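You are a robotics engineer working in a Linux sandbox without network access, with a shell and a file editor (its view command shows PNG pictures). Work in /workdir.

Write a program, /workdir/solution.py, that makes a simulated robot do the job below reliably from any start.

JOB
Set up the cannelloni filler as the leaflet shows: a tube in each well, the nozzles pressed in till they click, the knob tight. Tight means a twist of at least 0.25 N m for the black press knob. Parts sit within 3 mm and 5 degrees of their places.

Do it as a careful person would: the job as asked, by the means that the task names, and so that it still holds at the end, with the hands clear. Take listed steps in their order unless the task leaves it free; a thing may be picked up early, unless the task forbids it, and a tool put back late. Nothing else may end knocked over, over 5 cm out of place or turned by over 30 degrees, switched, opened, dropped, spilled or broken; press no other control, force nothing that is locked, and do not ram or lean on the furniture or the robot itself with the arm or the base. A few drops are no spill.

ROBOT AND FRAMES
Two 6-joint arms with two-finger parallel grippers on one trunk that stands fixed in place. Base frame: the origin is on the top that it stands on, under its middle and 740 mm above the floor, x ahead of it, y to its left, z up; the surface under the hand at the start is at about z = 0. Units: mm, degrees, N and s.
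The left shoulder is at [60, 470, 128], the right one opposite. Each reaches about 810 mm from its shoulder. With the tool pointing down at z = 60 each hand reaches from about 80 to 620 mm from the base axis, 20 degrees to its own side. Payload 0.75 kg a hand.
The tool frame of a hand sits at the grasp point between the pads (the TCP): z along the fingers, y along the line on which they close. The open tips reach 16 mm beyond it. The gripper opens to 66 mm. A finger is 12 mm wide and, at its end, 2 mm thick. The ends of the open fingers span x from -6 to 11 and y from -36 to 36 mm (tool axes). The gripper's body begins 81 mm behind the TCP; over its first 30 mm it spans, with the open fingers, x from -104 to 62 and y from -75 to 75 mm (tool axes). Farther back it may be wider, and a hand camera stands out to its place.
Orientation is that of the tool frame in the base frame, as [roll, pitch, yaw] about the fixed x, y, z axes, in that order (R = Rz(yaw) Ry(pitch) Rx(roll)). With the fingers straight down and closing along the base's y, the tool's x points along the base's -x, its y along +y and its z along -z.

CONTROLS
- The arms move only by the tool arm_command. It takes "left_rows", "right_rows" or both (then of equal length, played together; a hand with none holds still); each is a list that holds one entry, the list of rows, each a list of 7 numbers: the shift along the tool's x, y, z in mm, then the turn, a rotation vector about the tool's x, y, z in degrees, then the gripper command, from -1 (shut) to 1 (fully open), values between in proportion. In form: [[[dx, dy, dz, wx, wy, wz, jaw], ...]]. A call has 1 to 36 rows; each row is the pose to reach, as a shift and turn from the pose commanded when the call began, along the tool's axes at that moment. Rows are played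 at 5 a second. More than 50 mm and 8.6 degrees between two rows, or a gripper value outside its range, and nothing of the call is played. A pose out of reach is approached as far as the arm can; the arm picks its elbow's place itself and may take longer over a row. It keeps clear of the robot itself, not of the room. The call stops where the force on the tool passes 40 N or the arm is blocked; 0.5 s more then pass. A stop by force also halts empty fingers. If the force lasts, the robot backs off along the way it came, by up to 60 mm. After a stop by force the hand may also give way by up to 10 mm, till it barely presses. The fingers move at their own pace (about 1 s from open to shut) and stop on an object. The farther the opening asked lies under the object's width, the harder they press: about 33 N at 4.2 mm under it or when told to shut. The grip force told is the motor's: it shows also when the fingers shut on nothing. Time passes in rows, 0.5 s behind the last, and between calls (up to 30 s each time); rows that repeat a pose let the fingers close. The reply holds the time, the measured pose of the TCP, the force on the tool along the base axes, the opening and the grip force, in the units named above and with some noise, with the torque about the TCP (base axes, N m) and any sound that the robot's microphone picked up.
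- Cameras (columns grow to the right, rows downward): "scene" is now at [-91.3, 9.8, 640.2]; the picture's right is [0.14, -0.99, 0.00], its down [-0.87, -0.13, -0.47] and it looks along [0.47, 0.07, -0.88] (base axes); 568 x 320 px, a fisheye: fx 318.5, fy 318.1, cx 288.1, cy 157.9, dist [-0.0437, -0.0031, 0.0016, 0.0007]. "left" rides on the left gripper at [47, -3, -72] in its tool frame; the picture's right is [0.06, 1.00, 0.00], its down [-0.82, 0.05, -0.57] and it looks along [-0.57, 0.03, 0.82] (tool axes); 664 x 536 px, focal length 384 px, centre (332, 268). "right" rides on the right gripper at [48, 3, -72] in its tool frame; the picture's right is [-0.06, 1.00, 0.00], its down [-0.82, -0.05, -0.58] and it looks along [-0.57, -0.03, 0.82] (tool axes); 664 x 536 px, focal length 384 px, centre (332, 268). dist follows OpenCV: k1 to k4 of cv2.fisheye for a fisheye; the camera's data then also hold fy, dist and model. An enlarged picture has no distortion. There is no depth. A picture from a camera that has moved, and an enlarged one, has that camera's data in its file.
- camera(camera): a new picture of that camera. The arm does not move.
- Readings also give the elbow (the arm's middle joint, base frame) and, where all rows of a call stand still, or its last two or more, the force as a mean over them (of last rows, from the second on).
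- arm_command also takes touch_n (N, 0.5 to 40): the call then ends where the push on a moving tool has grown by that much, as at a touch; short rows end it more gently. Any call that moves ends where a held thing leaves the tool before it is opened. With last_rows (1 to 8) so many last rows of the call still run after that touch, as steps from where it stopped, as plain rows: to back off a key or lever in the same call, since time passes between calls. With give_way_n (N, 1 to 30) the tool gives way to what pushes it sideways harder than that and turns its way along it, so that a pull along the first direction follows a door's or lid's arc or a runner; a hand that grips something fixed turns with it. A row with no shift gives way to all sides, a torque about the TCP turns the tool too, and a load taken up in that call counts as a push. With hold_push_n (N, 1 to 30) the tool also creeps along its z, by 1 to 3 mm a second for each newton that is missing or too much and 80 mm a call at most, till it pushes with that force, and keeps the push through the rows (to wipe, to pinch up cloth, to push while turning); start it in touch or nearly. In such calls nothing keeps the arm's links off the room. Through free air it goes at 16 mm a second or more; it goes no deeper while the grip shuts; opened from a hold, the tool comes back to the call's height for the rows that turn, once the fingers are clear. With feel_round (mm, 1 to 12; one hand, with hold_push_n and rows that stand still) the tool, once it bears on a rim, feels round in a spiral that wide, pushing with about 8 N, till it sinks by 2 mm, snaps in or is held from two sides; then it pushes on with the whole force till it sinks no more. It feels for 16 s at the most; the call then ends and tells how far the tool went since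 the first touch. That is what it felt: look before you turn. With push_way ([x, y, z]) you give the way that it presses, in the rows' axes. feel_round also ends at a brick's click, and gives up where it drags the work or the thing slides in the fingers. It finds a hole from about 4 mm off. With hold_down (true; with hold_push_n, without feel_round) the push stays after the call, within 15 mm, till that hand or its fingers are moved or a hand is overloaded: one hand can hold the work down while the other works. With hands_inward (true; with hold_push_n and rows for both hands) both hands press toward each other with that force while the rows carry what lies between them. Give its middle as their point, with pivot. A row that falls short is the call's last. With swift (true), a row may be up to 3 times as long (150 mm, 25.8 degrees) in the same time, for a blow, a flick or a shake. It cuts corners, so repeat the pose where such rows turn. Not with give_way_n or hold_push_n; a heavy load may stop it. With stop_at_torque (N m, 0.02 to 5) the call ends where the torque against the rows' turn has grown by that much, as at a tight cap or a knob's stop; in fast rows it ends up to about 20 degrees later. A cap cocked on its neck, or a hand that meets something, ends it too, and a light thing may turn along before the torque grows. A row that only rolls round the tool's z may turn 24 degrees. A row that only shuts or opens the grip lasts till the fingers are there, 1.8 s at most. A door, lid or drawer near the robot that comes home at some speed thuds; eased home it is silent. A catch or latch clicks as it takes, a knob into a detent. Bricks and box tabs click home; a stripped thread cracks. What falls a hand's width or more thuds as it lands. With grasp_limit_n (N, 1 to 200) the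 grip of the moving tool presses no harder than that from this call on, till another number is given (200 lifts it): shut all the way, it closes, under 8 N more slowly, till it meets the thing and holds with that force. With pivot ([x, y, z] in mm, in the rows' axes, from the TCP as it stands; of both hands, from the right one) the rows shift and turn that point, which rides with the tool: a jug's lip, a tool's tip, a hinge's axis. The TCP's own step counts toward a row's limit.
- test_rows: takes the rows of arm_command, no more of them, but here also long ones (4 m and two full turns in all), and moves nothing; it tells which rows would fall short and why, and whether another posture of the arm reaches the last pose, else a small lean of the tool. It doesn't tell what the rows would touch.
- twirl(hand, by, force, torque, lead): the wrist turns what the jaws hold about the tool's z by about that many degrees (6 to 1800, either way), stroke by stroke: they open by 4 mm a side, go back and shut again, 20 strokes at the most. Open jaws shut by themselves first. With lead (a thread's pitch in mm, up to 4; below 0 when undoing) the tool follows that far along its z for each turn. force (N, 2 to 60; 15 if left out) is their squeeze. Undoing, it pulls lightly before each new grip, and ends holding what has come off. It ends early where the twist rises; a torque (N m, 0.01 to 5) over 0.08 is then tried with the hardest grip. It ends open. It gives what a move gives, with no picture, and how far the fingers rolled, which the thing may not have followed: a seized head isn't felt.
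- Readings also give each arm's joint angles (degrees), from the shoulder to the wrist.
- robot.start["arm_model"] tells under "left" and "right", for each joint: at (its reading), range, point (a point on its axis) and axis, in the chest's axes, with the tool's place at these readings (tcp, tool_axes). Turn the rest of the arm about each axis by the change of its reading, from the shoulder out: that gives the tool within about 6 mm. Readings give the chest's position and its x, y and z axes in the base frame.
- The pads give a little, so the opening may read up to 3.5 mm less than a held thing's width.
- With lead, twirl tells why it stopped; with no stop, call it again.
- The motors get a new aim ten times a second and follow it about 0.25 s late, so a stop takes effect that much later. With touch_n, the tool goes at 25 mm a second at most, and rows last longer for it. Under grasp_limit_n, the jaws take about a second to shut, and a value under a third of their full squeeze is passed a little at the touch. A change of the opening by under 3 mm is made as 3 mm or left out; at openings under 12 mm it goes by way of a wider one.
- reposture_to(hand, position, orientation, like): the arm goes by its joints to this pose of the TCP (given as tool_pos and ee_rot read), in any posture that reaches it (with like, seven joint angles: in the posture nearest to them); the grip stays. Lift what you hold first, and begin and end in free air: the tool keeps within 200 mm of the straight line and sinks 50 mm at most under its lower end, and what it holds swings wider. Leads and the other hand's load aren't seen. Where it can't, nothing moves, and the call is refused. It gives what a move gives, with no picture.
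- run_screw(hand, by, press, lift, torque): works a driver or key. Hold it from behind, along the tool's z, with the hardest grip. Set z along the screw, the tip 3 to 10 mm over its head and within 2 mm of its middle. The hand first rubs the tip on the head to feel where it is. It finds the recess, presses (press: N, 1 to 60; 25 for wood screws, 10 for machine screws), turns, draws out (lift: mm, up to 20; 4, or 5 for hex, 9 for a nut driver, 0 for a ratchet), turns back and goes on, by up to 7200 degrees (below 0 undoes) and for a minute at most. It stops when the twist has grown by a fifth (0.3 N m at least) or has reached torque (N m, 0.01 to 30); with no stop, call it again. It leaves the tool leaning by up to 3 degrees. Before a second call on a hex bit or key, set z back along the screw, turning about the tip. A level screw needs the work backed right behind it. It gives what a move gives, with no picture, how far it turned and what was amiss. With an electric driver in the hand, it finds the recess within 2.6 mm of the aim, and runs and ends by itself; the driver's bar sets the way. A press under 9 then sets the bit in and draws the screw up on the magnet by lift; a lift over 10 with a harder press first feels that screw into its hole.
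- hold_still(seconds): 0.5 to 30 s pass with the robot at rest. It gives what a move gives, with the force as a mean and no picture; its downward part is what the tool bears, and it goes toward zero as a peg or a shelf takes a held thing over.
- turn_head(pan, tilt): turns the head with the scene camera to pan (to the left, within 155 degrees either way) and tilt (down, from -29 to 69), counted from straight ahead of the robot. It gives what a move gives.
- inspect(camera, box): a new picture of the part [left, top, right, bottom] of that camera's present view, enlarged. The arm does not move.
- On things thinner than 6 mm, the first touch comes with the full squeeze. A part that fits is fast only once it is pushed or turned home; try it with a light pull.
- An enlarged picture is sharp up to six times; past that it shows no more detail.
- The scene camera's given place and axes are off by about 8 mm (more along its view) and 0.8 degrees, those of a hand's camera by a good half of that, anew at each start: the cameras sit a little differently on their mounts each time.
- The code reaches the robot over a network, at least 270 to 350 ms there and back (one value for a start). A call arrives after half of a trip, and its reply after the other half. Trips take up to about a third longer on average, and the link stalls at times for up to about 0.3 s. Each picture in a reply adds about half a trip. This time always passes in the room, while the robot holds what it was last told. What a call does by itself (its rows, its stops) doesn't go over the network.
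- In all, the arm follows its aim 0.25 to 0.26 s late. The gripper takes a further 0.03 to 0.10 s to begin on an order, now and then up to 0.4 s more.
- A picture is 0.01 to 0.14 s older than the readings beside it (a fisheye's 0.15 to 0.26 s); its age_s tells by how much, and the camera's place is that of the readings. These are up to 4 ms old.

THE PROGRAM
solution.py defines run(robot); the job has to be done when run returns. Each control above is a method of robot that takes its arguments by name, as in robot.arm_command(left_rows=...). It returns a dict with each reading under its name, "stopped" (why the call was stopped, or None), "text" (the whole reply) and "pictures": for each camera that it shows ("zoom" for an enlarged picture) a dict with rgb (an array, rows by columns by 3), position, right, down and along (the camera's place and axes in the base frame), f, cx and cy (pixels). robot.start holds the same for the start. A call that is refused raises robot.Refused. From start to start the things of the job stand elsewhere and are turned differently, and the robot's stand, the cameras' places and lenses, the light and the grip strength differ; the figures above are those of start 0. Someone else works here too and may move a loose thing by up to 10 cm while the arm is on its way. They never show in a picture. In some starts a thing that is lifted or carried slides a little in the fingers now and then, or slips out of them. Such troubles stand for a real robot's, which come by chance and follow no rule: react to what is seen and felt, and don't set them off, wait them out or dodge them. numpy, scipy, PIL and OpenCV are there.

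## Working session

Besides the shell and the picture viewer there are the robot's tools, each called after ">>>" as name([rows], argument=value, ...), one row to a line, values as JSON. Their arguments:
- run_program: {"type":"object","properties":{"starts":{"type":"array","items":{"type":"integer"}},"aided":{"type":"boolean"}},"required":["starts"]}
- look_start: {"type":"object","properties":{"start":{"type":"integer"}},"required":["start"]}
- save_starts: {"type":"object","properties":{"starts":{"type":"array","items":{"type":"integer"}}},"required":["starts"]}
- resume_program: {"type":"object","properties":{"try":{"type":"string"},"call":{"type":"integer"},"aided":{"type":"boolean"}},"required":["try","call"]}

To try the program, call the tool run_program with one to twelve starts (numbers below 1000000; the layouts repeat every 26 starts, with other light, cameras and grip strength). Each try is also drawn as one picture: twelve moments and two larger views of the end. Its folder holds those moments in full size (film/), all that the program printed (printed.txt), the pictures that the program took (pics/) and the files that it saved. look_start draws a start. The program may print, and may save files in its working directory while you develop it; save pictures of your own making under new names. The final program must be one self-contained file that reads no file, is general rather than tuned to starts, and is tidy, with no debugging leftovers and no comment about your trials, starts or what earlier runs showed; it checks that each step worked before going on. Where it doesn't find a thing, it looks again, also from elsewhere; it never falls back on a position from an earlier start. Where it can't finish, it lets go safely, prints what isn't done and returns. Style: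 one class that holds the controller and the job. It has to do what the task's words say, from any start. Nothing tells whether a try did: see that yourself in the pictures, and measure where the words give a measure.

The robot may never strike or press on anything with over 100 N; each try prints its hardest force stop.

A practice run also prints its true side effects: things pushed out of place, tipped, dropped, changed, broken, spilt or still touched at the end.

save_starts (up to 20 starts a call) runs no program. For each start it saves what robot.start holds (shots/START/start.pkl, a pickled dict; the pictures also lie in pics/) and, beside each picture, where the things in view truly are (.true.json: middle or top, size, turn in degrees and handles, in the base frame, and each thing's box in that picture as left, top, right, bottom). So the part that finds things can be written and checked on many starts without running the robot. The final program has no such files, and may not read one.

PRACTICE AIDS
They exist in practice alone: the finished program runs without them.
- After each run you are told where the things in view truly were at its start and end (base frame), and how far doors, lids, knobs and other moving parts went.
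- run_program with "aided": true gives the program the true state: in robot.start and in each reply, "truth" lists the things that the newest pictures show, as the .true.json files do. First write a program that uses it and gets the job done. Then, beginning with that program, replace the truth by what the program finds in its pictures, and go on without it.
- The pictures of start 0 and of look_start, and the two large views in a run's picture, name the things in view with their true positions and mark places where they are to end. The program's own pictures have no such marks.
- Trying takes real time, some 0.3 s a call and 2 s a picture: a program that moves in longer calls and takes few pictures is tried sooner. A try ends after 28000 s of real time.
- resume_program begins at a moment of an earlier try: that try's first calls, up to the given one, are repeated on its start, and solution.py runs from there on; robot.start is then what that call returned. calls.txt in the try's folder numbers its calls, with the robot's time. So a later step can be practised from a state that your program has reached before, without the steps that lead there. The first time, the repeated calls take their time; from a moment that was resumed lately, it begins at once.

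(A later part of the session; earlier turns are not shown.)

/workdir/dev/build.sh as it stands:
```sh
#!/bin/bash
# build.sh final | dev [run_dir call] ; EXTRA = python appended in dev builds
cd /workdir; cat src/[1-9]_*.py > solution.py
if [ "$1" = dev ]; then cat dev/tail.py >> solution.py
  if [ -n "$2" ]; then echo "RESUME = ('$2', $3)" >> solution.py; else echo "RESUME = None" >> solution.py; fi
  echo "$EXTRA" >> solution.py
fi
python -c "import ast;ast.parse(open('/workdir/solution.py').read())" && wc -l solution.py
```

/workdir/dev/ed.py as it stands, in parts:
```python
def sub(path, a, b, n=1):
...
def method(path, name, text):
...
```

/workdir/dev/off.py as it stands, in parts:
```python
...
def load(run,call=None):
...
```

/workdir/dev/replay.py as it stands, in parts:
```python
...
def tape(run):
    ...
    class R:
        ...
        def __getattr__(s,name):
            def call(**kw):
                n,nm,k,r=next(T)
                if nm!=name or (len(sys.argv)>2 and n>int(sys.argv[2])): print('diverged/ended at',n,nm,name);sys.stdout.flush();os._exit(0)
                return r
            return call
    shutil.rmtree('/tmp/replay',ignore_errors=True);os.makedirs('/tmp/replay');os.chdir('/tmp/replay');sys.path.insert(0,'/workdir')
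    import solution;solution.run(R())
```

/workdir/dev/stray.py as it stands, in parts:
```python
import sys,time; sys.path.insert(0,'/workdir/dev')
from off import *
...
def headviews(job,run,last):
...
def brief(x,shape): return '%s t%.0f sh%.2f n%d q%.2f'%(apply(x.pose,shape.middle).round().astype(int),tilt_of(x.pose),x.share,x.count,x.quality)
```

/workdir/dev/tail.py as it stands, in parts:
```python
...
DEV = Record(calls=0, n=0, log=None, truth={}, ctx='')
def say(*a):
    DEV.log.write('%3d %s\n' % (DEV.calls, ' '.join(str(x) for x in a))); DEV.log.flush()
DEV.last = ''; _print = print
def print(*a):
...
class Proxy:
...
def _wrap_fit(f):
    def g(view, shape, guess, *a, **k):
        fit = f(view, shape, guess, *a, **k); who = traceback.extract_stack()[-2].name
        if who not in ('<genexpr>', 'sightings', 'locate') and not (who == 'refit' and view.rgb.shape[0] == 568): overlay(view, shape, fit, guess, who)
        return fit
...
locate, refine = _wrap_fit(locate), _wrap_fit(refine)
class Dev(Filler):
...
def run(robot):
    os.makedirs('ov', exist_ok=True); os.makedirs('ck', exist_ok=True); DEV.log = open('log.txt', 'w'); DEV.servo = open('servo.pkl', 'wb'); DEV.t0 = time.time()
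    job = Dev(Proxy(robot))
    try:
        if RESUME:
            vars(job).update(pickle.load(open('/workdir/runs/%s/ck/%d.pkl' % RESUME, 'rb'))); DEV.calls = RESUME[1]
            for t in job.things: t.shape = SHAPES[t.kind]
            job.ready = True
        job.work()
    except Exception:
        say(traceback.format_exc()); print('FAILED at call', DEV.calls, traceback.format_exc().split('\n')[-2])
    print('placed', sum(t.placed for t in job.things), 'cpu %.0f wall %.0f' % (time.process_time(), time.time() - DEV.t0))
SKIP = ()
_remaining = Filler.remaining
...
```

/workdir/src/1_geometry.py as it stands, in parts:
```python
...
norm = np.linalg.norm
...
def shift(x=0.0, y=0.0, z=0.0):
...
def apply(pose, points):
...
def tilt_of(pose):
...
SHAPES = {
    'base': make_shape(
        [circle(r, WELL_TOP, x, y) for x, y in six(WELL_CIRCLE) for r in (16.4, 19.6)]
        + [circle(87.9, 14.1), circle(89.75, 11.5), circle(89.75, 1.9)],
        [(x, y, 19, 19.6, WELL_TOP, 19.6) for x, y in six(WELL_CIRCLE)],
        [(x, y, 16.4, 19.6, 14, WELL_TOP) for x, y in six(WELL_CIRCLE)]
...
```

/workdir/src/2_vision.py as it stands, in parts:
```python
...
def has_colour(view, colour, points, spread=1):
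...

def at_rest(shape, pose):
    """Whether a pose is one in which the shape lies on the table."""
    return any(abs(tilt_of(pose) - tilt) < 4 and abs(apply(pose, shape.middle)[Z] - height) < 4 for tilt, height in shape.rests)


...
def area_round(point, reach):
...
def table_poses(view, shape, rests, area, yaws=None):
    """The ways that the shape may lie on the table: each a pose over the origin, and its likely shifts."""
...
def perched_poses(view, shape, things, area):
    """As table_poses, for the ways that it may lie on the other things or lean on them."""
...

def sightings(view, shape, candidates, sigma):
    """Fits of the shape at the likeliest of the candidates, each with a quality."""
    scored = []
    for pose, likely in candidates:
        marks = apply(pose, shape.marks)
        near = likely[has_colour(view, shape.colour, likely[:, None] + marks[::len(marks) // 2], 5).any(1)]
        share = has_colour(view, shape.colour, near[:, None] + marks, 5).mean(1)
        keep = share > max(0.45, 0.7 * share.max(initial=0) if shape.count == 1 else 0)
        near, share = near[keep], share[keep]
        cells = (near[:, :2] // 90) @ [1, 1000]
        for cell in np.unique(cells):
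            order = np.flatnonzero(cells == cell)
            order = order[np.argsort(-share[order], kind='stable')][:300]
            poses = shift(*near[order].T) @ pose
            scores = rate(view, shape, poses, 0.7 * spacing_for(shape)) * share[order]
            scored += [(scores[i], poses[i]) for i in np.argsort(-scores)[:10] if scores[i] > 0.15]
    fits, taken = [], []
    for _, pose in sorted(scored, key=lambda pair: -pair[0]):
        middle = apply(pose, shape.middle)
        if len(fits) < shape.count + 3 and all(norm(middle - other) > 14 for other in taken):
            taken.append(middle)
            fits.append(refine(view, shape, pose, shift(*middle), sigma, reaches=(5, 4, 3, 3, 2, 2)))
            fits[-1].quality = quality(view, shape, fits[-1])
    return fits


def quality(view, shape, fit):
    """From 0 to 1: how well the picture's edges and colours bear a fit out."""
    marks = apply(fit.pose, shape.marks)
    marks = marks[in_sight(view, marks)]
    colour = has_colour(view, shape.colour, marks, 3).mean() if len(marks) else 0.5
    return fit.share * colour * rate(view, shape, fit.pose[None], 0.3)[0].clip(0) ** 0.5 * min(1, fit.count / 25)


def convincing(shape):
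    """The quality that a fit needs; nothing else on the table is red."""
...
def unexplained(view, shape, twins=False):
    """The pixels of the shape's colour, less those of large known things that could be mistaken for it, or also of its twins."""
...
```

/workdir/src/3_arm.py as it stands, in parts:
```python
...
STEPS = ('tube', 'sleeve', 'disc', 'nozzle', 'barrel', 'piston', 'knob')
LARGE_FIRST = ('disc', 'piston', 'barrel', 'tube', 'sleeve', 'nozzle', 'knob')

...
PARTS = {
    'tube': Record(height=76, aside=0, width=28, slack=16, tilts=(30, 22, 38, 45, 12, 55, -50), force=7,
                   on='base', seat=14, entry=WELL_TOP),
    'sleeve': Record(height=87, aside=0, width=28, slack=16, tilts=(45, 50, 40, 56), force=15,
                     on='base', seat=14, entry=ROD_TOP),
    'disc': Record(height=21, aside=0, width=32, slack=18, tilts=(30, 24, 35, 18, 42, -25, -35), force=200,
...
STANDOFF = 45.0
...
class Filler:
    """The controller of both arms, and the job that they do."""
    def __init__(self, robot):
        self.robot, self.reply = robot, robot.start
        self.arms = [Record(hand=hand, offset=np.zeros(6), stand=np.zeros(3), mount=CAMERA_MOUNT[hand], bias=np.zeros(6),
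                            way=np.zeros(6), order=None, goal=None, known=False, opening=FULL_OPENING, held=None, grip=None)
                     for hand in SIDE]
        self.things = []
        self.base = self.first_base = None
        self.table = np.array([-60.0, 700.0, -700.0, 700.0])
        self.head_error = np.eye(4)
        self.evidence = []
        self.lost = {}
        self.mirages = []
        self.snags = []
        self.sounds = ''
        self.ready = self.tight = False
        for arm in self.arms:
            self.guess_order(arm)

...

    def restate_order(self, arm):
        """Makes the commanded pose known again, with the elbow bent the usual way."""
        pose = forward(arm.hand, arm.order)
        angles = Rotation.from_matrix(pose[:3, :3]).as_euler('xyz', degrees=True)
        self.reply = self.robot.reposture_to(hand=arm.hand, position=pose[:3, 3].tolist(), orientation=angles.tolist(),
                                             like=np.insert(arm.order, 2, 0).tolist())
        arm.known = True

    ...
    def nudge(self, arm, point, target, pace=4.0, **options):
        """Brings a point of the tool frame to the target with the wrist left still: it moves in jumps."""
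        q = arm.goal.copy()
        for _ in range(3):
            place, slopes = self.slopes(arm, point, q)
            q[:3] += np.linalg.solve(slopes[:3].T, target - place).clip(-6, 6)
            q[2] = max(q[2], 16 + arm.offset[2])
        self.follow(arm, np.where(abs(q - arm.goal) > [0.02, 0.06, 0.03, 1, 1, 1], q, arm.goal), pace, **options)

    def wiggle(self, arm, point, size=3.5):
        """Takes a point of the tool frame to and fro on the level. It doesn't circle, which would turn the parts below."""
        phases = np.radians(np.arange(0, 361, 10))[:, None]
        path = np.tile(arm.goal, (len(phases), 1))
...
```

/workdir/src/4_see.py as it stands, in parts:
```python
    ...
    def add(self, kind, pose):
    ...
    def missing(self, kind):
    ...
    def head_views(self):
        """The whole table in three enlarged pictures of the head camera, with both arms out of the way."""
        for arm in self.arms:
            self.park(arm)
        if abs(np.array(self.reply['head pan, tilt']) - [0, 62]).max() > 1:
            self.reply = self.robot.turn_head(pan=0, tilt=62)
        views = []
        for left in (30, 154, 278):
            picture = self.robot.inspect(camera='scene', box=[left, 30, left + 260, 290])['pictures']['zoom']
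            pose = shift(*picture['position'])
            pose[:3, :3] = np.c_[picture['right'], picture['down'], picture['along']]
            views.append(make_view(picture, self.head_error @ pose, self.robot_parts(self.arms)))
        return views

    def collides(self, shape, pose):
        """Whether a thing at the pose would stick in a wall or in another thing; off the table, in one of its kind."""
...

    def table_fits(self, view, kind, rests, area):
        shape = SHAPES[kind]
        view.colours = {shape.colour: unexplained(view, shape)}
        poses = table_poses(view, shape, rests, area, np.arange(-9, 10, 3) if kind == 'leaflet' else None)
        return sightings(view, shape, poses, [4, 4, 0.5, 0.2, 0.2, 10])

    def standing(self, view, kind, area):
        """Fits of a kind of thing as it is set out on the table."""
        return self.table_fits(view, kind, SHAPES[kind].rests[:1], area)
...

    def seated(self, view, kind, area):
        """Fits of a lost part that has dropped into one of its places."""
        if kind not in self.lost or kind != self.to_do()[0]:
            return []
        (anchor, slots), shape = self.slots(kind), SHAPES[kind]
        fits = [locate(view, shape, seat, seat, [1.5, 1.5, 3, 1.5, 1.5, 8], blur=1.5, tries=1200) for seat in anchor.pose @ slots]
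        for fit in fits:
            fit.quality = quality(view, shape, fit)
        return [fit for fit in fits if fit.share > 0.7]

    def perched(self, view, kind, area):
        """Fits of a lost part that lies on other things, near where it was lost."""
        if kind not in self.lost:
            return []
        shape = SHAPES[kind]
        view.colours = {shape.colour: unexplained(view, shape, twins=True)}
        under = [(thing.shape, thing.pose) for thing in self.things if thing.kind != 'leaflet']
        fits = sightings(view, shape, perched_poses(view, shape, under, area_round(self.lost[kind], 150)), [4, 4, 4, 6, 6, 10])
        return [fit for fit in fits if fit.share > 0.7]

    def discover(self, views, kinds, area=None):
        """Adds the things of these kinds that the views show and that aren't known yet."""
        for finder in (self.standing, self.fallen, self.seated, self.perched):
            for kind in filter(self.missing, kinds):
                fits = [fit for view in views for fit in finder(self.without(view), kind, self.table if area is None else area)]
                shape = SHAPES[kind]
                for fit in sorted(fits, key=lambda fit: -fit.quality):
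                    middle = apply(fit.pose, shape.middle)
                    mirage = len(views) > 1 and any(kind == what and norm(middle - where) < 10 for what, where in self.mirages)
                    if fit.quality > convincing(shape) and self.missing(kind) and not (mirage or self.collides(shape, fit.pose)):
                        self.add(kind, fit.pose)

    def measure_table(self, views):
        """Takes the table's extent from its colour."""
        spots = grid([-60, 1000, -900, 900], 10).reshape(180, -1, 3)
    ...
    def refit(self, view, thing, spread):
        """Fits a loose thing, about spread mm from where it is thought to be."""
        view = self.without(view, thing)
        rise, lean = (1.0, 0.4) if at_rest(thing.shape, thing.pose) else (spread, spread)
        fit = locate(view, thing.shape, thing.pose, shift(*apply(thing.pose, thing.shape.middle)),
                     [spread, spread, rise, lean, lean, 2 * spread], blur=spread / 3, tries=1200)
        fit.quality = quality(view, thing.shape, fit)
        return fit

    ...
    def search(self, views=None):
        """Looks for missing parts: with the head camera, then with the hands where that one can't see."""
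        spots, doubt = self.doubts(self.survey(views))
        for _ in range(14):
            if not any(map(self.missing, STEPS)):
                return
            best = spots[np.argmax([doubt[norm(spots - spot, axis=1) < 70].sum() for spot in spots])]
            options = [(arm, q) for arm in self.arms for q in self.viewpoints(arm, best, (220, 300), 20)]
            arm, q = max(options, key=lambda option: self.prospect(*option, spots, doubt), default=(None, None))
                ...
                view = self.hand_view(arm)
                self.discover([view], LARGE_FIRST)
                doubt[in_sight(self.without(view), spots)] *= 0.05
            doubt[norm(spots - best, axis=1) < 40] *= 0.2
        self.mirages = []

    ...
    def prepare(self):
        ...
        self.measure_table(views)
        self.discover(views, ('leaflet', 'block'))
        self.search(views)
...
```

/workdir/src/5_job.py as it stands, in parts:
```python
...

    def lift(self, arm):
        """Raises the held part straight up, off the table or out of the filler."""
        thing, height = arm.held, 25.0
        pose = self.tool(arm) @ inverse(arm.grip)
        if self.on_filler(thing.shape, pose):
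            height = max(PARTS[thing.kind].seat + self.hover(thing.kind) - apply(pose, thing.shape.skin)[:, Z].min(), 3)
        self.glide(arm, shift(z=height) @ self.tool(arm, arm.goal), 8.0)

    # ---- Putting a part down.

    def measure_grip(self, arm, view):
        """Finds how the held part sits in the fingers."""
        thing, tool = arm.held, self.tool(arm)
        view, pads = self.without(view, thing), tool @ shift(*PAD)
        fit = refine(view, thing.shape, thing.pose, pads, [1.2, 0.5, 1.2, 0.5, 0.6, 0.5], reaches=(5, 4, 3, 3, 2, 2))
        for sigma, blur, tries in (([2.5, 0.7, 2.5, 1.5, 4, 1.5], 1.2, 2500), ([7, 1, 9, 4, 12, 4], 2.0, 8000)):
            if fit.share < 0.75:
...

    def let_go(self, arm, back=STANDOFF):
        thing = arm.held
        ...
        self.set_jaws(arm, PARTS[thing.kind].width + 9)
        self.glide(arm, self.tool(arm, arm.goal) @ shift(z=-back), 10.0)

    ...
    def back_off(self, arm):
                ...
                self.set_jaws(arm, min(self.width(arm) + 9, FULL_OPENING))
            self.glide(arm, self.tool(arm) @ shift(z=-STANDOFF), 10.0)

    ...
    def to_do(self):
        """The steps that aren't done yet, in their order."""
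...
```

View /workdir/v/a.png

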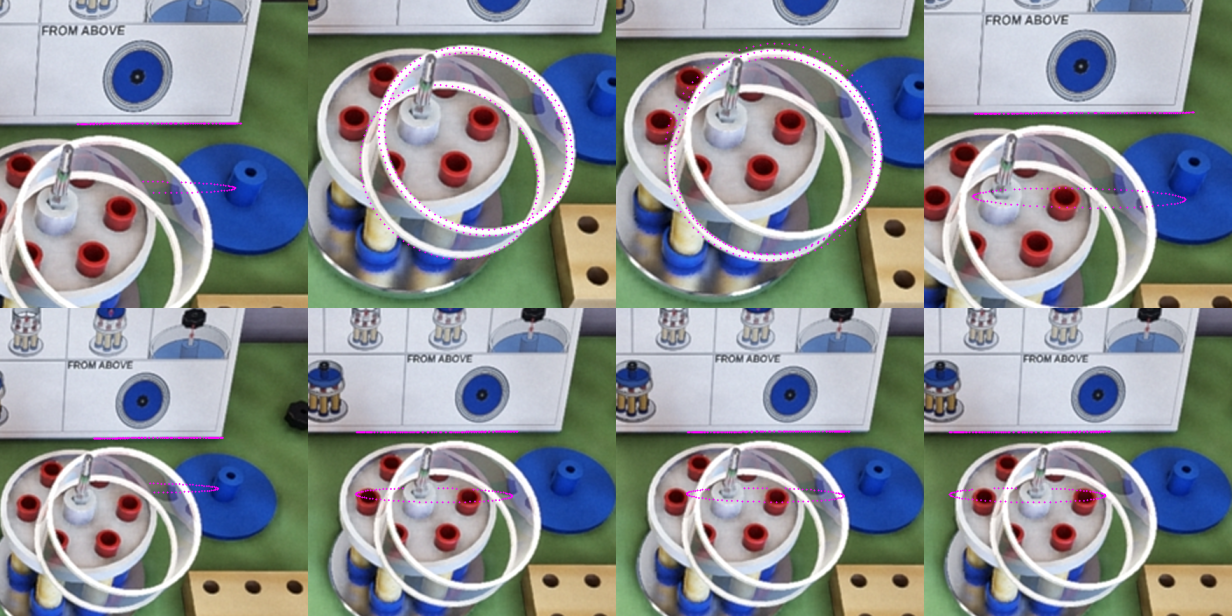

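```bash
cd /workdir && cat > /tmp/e.py <<'E'
import sys; sys.path.insert(0,'/workdir/dev')
from ed import *
sub('v',"""        marks = apply(pose, shape.marks)
        near = likely[has_colour(view, shape.colour, likely[:, None] + marks[::len(marks) // 2], 5).any(1)]
""","""        marks, rays = apply(pose, shape.marks), likely + pose[:3, 3] - view.pose[:3, 3]
        if getattr(shape, 'clear', False):  # seen edge-on, its rims would match any straight line
            likely = likely[abs(rays @ pose[:3, Z]) > 0.3 * norm(rays, axis=1)]
        near = likely[has_colour(view, shape.colour, likely[:, None] + marks[::len(marks) // 2], 5).any(1)]
""")
sub('v','''def sightings(view, shape, candidates, sigma):
    """Fits of the shape at the likeliest of the candidates, each with a quality."""''','''def sightings(view, shape, candidates):
    """The few of the candidate poses that the picture bears out best."""''')
sub('v',"""    fits, taken = [], []
    for _, pose in sorted(scored, key=lambda pair: -pair[0]):
        middle = apply(pose, shape.middle)
        if len(fits) < shape.count + 3 and all(norm(middle - other) > 14 for other in taken):
            taken.append(middle)
            fits.append(refine(view, shape, pose, shift(*middle), sigma, reaches=(5, 4, 3, 3, 2, 2)))
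            fits[-1].quality = quality(view, shape, fits[-1])
    return fits
""","""    best = []
    for _, pose in sorted(scored, key=lambda pair: -pair[0]):
        if len(best) < shape.count + 3 and all(norm(apply(pose - other, shape.middle)) > 14 for other in best):
            best.append(pose)
    return best
""")
sub('v',"def at_rest(shape, pose):",'''def about_middle(shape, pose):
    """The frame at a shape's middle, with the base frame's axes."""
    return shift(*apply(pose, shape.middle))


def at_rest(shape, pose):''')
sub('v','''    """From 0 to 1: how well the picture's edges and colours bear a fit out."""
    marks''','''    """From 0 to 1: how well the picture's edges and colours bear a fit out."""
    marks''')
method('s','table_fits','''
    def table_fits(self, view, kind, rests, area):
        shape = SHAPES[kind]
        view.colours = {shape.colour: unexplained(view, shape)}
        poses = sightings(view, shape, table_poses(view, shape, rests, area, np.arange(-9, 10, 3) if kind == 'leaflet' else None))
        return [refine(view, shape, pose, about_middle(shape, pose), [4, 4, 0.5, 0.2, 0.2, 10], reaches=(5, 4, 3, 3, 2, 2))
                for pose in poses]
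''')
method('s','seated','''
    def seated(self, view, kind, area):
        """Fits of a lost part that has dropped into one of its places."""
        if kind not in self.lost or kind != self.to_do()[0]:
            return []
        anchor, slots = self.slots(kind)
        fits = [locate(view, SHAPES[kind], seat, seat, [1.5, 1.5, 3, 1.5, 1.5, 8], blur=1.5, tries=1200) for seat in anchor.pose @ slots]
        return [fit for fit in fits if fit.share > 0.7]
''')
method('s','perched','''
    def perched(self, view, kind, area):
        """Fits of a lost part that lies on other things, near where it was lost."""
        if kind not in self.lost:
            return []
        shape = SHAPES[kind]
        view.colours = {shape.colour: unexplained(view, shape, twins=True)}
        under = [(thing.shape, thing.pose) for thing in self.things if thing.kind != 'leaflet']
        poses = sightings(view, shape, perched_poses(view, shape, under, area_round(self.lost[kind], 150)))
        fits = [locate(view, shape, pose, about_middle(shape, pose), [3, 3, 4, 4, 4, 10], blur=1.5, tries=1200) for pose in poses]
        return [fit for fit in fits if fit.share > 0.7]
''')
method('s','discover','''
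    def discover(self, views, kinds, area=None):
        """Adds the things of these kinds that the views show and that aren't known yet."""
        for finder in (self.standing, self.fallen, self.seated, self.perched):
            for kind in filter(self.missing, kinds):
                shape = SHAPES[kind]
                found = [(quality(view, shape, fit), fit.pose) for view in map(self.without, views)
                         for fit in finder(view, kind, self.table if area is None else area)]
                for merit, pose in sorted(found, key=lambda pair: -pair[0]):
                    middle = apply(pose, shape.middle)
                    mirage = len(views) > 1 and any(kind == what and norm(middle - where) < 10 for what, where in self.mirages)
                    if merit > convincing(shape) and self.missing(kind) and not (mirage or self.collides(shape, pose)):
                        self.add(kind, pose)
''')
sub('s',"thing.pose, shift(*apply(thing.pose, thing.shape.middle)),","thing.pose, about_middle(thing.shape, thing.pose),")
sub('t',"('<genexpr>', 'sightings', 'locate')","('<genexpr>', 'sightings', 'locate', 'table_fits', '<listcomp>', 'seated', 'perched')")
E
python /tmp/e.py; bash dev/build.sh dev; python -V; cat > /tmp/a.py <<'E'
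import sys; sys.path.insert(0,'/workdir/dev')
from stray import *
ims=[]; sh=SHAPES['barrel']
for run,ck,last,lost in (('023_start7',548,548,[300,-110,220]),('023_start8',482,482,[320,10,200]),('023_start4',652,652,[320,10,150])):
    job=load(run,ck); job.lost={'barrel':np.array(lost,float)}
    job.things=[t for t in job.things if t.kind!='barrel']
    views,truth=headviews(job,run,last)
    for f in (job.standing,job.fallen,job.seated,job.perched):
        t=time.time(); fits=[(fit,v) for v in map(job.without,views) for fit in f(v,'barrel',job.table)]
        for x,v in fits: x.quality=quality(v,sh,x)
        print(f.__name__,'%.1fs'%(time.time()-t),[brief(x,sh) for x,v in fits if x.quality>.35])
E
cd /tmp; python /tmp/a.py
```

```text
1852 solution.py
Python 3.13.15
standing 0.4s []
fallen 3.9s []
seated 0.4s []
perched 8.5s ['[ 279 -112  153] t16 sh0.80 n224 q0.50', '[ 270 -109  164] t37 sh0.71 n198 q0.46', '[ 279 -112  153] t16 sh0.84 n234 q0.48']
standing 0.4s []
fallen 3.9s []
seated 0.6s ['[322  12 146] t1 sh0.85 n83 q0.76', '[322  11 146] t2 sh0.85 n165 q0.74', '[322  11 145] t2 sh0.77 n86 q0.66']
perched 7.2s []
standing 0.8s []
fallen 5.2s []
seated 0.6s ['[323   6 146] t2 sh0.72 n93 q0.62', '[322   6 146] t1 sh0.78 n80 q0.68']
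perched 14.2s []
```

```bash
cd /workdir && cat > /tmp/e.py <<'E'
import sys; sys.path.insert(0,'/workdir/dev')
from ed import *
sub('t',"""        def call(**kw):
            r = getattr(s.r, name)(**kw); DEV.calls += 1
""","""        def call(**kw):
            if name == 'arm_command' and DEV.drop_in is not None:
                key = next(k for k in kw if k.endswith('_rows')); rows = kw[key][0]; n = DEV.drop_in
                if len(rows) > n:
                    DEV.drop_in = None; say('DROP', DEV.drop_kind, 'row', n)
                    jaw = min(1, 2 * (PARTS[DEV.drop_kind].width + 14) / 66 - 1)
                    rows = (rows + [rows[-1]] * 3)[:n + 3]
                    call(**{key: [rows[:n] + [row[:6] + [jaw] for row in rows[n:]]]})
                    r = dict(call(**{key: [[[0, 0, 0, 0, 0, 0, jaw]] * 3]})); r['stopped'] = 'let go for a test'
                    return r
                DEV.drop_in -= len(rows)
            r = getattr(s.r, name)(**kw); DEV.calls += 1
""")
sub('t',"DEV.last = '';","DEV.drop_in = None; DROP = {}; DEV.drops = Counter()\nDEV.last = '';")
sub('t',"    def restate_order(self, arm):","""    def lift(self, arm):
        k = arm.held.kind
        if traceback.extract_stack()[-2].name == 'pick' and DEV.drops[k] < DROP.get(k, (0, 0))[1] and DEV.dice.random() < DROP[k][0]:
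            DEV.drop_kind = k; DEV.drop_in = int(DEV.dice.integers(3, 22) if DEV.dice.random() < 0.6 else DEV.dice.integers(22, 48)); DEV.drops[k] += 1
        super().lift(arm)
    def let_go(self, arm):
        DEV.drop_in = None; super().let_go(arm)
    def holds(self, arm, thing):
        return super().holds(arm, thing) and self.reply[arm.hand + '_finger_force'] > 0.5 if DROP else super().holds(arm, thing)
    def add(self, kind, pose):
        if self.ready: say('FOUND', kind, apply(pose, SHAPES[kind].middle), 'tilt %.0f' % tilt_of(pose), traceback.extract_stack()[-3].name)
        return super().add(kind, pose)
    def search(self, views=None):
        super().search(views)
        if self.ready: say('TRUTH', *['%s%s t%s' % (t['name'].split()[-1][:3], np.array(t['centre']).astype(int), t.get('tilt')) for t in DEV.truth or [] if t['name'].split()[-1] in self.lost])
    def restate_order(self, arm):""")
sub('t',"    job = Dev(Proxy(robot))\n","    job = Dev(Proxy(robot)); DEV.dice = np.random.default_rng(SEED + int(robot.start['pictures']['scene']['rgb'].sum()) if robot.start.get('pictures') else SEED)\n")
sub('t',"SKIP = ()","SKIP = (); SEED = 0")
sub('j',"def let_go(self, arm, back=STANDOFF):","def let_go(self, arm):")
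sub('j',"@ shift(z=-back), 10.0)","@ shift(z=-STANDOFF), 10.0)")
E
python /tmp/e.py; grep -n "let_go" src/*.py; python - <<'E'
import sys; sys.path.insert(0,'/workdir/dev')
from replay import tape
T=tape('023_start7'); s=next(T); print([t['name'] for t in s['truth']])
E
EXTRA="DROP = dict(tube=(.35,2), sleeve=(.5,1), disc=(.4,1), nozzle=(.3,3), barrel=(.5,1), piston=(.5,1), knob=(.6,1))" bash dev/build.sh dev; cd /tmp && timeout 900 python /workdir/dev/replay.py 023_start4 60; grep -E "SURVEY|PLAN|Trace|Error" /tmp/replay/log.txt | cut -c1-200
```

```text
src/5_job.py:294:        self.let_go(arm)
src/5_job.py:355:    def let_go(self, arm):
src/5_job.py:401:        self.let_go(arm)
src/5_job.py:533:        self.let_go(arm)
['cannelloni tube', 'cannelloni tube', 'cannelloni tube', 'cannelloni tube', 'cannelloni tube', 'cannelloni tube', 'black spacer sleeve', 'white nozzle disc', 'clear barrel', 'blue piston', 'red nozzle', 'red nozzle', 'red nozzle', 'red nozzle', 'red nozzle', 'red nozzle']
1878 solution.py
[39] Setback: the nozzle is not where it was.
diverged/ended at 41 arm_command inspect
  8 SURVEY bas[320  13  20] blo[ 262 -183   17] dis[441 247  13] pis[ 426 -254   19] bar[ 291 -452   27] tub[193 229  45] tub[213 387  45] tub[392 415  45] tub[189 477  45] tub[127 174  45] tub[441 13
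 36 SURVEY bas[323   7  20] lea[538 -11   1] blo[ 263 -193   18] dis[442 244  15] pis[ 430 -265   20] bar[ 295 -468   28] tub[191 226  45] tub[394 416  45] tub[125 171  45] tub[212 387  45] tub[186 47
```

```bash
cd /workdir && cat > /tmp/a.py <<'E'
import sys; sys.path.insert(0,'/workdir/dev')
from stray import *
import glob
for run in sorted(r.split('/')[-1] for r in glob.glob('/workdir/runs/023*')+glob.glob('/workdir/runs/022*')+['015_start10']):
    T=tape(run); s=next(T)
    job=Filler(Record(start=s))
    views,truth=headviews(job,run,8)
    if len(views)<3: print(run,'no views'); continue
    job.measure_table(views); job.discover(views,['base']); sh=SHAPES['leaflet']
    fits=[(fit,v) for v in map(job.without,views) for fit in job.standing(v,'leaflet',job.table)]
    for x,v in fits: x.quality=quality(v,sh,x)
    fits.sort(key=lambda f:-f[0].quality)
    print(run,job.table,[brief(x,sh)+' x%.0f'%apply(x.pose,sh.skin)[:,0].max() for x,v in fits if x.pose[0,3]<650][:2])
E
cd /tmp; python /tmp/a.py
```

```text
015_start10 [ -60.  730. -730.  540.] ['[541 -91   0] t0 sh0.97 n107 q0.93 x699', '[540 -91   0] t0 sh0.97 n87 q0.92 x697']
022_start0 [ -60.  760. -630.  660.] ['[559 -15   1] t0 sh1.00 n105 q0.94 x720', '[534 -17  -1] t0 sh0.64 n70 q0.43 x699']
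022_start3 [ -60.  720. -720.  550.] ['[533 -75   0] t0 sh1.00 n112 q0.98 x691', '[532 -74   0] t0 sh1.00 n87 q0.97 x690']
022_start5 [ -60.  750. -710.  530.] ['[ 553 -111    0] t0 sh1.00 n91 q0.97 x710', '[ 555 -105   -1] t0 sh0.99 n106 q0.92 x715']
022_start7 [ -60.  750. -710.  560.] ['[557 -90   1] t0 sh1.00 n106 q0.98 x714', '[557 -91   0] t0 sh1.00 n88 q0.97 x714']
023_start1 [ -60.  750. -750.  540.] ['[ 558 -124    0] t0 sh0.97 n88 q0.83 x718', '[ 558 -115    1] t0 sh0.96 n101 q0.81 x717']
023_start12 [ -60.  690. -740.  530.] ['[ 497 -103    0] t0 sh1.00 n120 q0.97 x653', '[ 640 -150    0] t0 sh0.99 n86 q0.86 x797']
023_start2 [ -60.  720. -600.  650.] ['[528 -52   0] t0 sh1.00 n85 q0.97 x687', '[528 -52   0] t0 sh1.00 n85 q0.97 x687']
023_start4 [ -60.  720. -610.  640.] ['[545   2   0] t0 sh0.56 n62 q0.43 x718', '[533  -8   0] t0 sh0.50 n56 q0.41 x692']
023_start6 [ -60.  730. -750.  530.] ['[539 -92   1] t0 sh0.97 n107 q0.92 x696', '[539 -93   0] t0 sh0.98 n87 q0.91 x697']
023_start7 [ -60.  750. -710.  560.] ['[557 -90   1] t0 sh1.00 n106 q0.98 x713', '[557 -91   0] t0 sh1.00 n88 q0.98 x714']
023_start8 [ -60.  720. -640.  630.] ['[531 -19  -1] t0 sh1.00 n113 q0.97 x691']
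023_start9 [ -60.  700. -690.  600.] ['[502 -61   0] t0 sh1.00 n88 q0.96 x662', '[503 -61   0] t0 sh1.00 n88 q0.96 x662']
```

```bash
cd /workdir && cat > /tmp/e.py <<'E'
import sys; sys.path.insert(0,'/workdir/dev')
from ed import *
method('s','table_fits','''
    def table_fits(self, view, kind, rests, area):
        shape = SHAPES[kind]
        view.colours = {shape.colour: unexplained(view, shape)}
        if kind == 'leaflet':
            return [locate(view, shape, pose, about_middle(shape, pose), [7, 7, 3, 0.3, 0.3, 1.5], tries=1200)
                    for pose in sightings(view, shape, table_poses(view, shape, rests, area, np.arange(-9, 10, 3)))]
        return [refine(view, shape, pose, about_middle(shape, pose), [4, 4, 0.5, 0.2, 0.2, 10], reaches=(5, 4, 3, 3, 2, 2))
                for pose in sightings(view, shape, table_poses(view, shape, rests, area))]
''')
sub('s',"""        if abs(np.array(self.reply['head pan, tilt']) - [0, 62]).max() > 1:
            self.reply = self.robot.turn_head(pan=0, tilt=62)
""","""        if abs(np.array(self.reply['head pan, tilt']) - [0, self.head_tilt]).max() > 1:
            self.reply = self.robot.turn_head(pan=0, tilt=self.head_tilt)
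""")
sub('a',"        self.head_error = np.eye(4)\n","        self.head_tilt, self.head_error = 62, np.eye(4)\n")
sub('s',"""        for _ in range(3):
            views = self.head_views()
            self.measure_table(views)
            self.discover(views, ('base', 'leaflet', 'block'))
            if not self.missing('base'):
                break
        else:
            raise RuntimeError("the filler's base is not in sight")
""","""        for tilt in (62, 57, 65):
            self.things, self.head_tilt = [], tilt
            views = self.head_views()
            self.measure_table(views)
            self.discover(views, FIXTURES)
            if not any(map(self.missing, FIXTURES)):
                break
        if self.missing('base'):
            raise RuntimeError("the filler's base is not in sight")
""")
sub('s',"self.discover(views, ('leaflet', 'block'))","self.discover(views, FIXTURES)")
sub('a',"LARGE_FIRST = (","FIXTURES = ('base', 'leaflet', 'block')\nLARGE_FIRST = (")
sub('s',"                self.discover([view], LARGE_FIRST)\n","                self.discover([view], LARGE_FIRST)\n")
E
python /tmp/e.py; EXTRA="DROP = dict(tube=(.35,2), sleeve=(.5,1), disc=(.4,1), nozzle=(.3,3), barrel=(.5,1), piston=(.5,1), knob=(.6,1))" bash dev/build.sh dev; cd /tmp; python /tmp/a.py; cd /workdir;  grep -h -m2 SURVEY runs/02[23]*/log.txt | grep -c blo;  grep -h -m2 SURVEY runs/02[23]*/log.txt | wc -l
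```

```text
1882 solution.py
015_start10 [ -60.  730. -730.  540.] ['[541 -91  -1] t0 sh0.97 n108 q0.93 x700', '[540 -91   0] t0 sh0.97 n87 q0.92 x697']
022_start0 [ -60.  760. -630.  660.] ['[558 -15   2] t0 sh1.00 n105 q0.94 x718', '[558 -15   2] t0 sh1.00 n105 q0.94 x718']
022_start3 [ -60.  720. -720.  550.] ['[534 -75  -1] t0 sh1.00 n112 q0.98 x692', '[534 -74  -1] t0 sh1.00 n112 q0.97 x693']
022_start5 [ -60.  750. -710.  530.] ['[ 546 -107    8] t0 sh1.00 n106 q0.97 x703', '[ 552 -111    1] t0 sh1.00 n91 q0.97 x710']
022_start7 [ -60.  750. -710.  560.] ['[556 -90   2] t0 sh1.00 n106 q0.98 x713', '[556 -90   2] t0 sh1.00 n106 q0.98 x713']
023_start1 [ -60.  750. -750.  540.] ['[ 558 -124    0] t0 sh0.97 n88 q0.83 x718', '[ 556 -124    2] t0 sh0.97 n88 q0.83 x717']
023_start12 [ -60.  690. -740.  530.] ['[ 496 -103    1] t0 sh1.00 n120 q0.97 x653', '[ 496 -103    1] t0 sh1.00 n120 q0.97 x653']
023_start2 [ -60.  720. -600.  650.] ['[527 -51   1] t0 sh1.00 n85 q0.97 x687', '[528 -51   1] t0 sh1.00 n85 q0.97 x686']
023_start4 [ -60.  720. -610.  640.] ['[542  -6  -9] t0 sh0.97 n110 q0.93 x701', '[543  -2  -6] t0 sh0.86 n95 q0.77 x706']
023_start6 [ -60.  730. -750.  530.] ['[538 -92   1] t0 sh0.97 n107 q0.92 x695', '[539 -92   0] t0 sh0.98 n87 q0.91 x697']
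023_start7 [ -60.  750. -710.  560.] ['[556 -90   2] t0 sh1.00 n106 q0.98 x713', '[556 -90   2] t0 sh1.00 n106 q0.98 x713']
023_start8 [ -60.  720. -640.  630.] ['[532 -19  -2] t0 sh1.00 n113 q0.97 x691']
023_start9 [ -60.  700. -690.  600.] ['[503 -61   0] t0 sh1.00 n88 q0.96 x663', '[501 -60   2] t0 sh1.00 n88 q0.96 x661']
24
24
```

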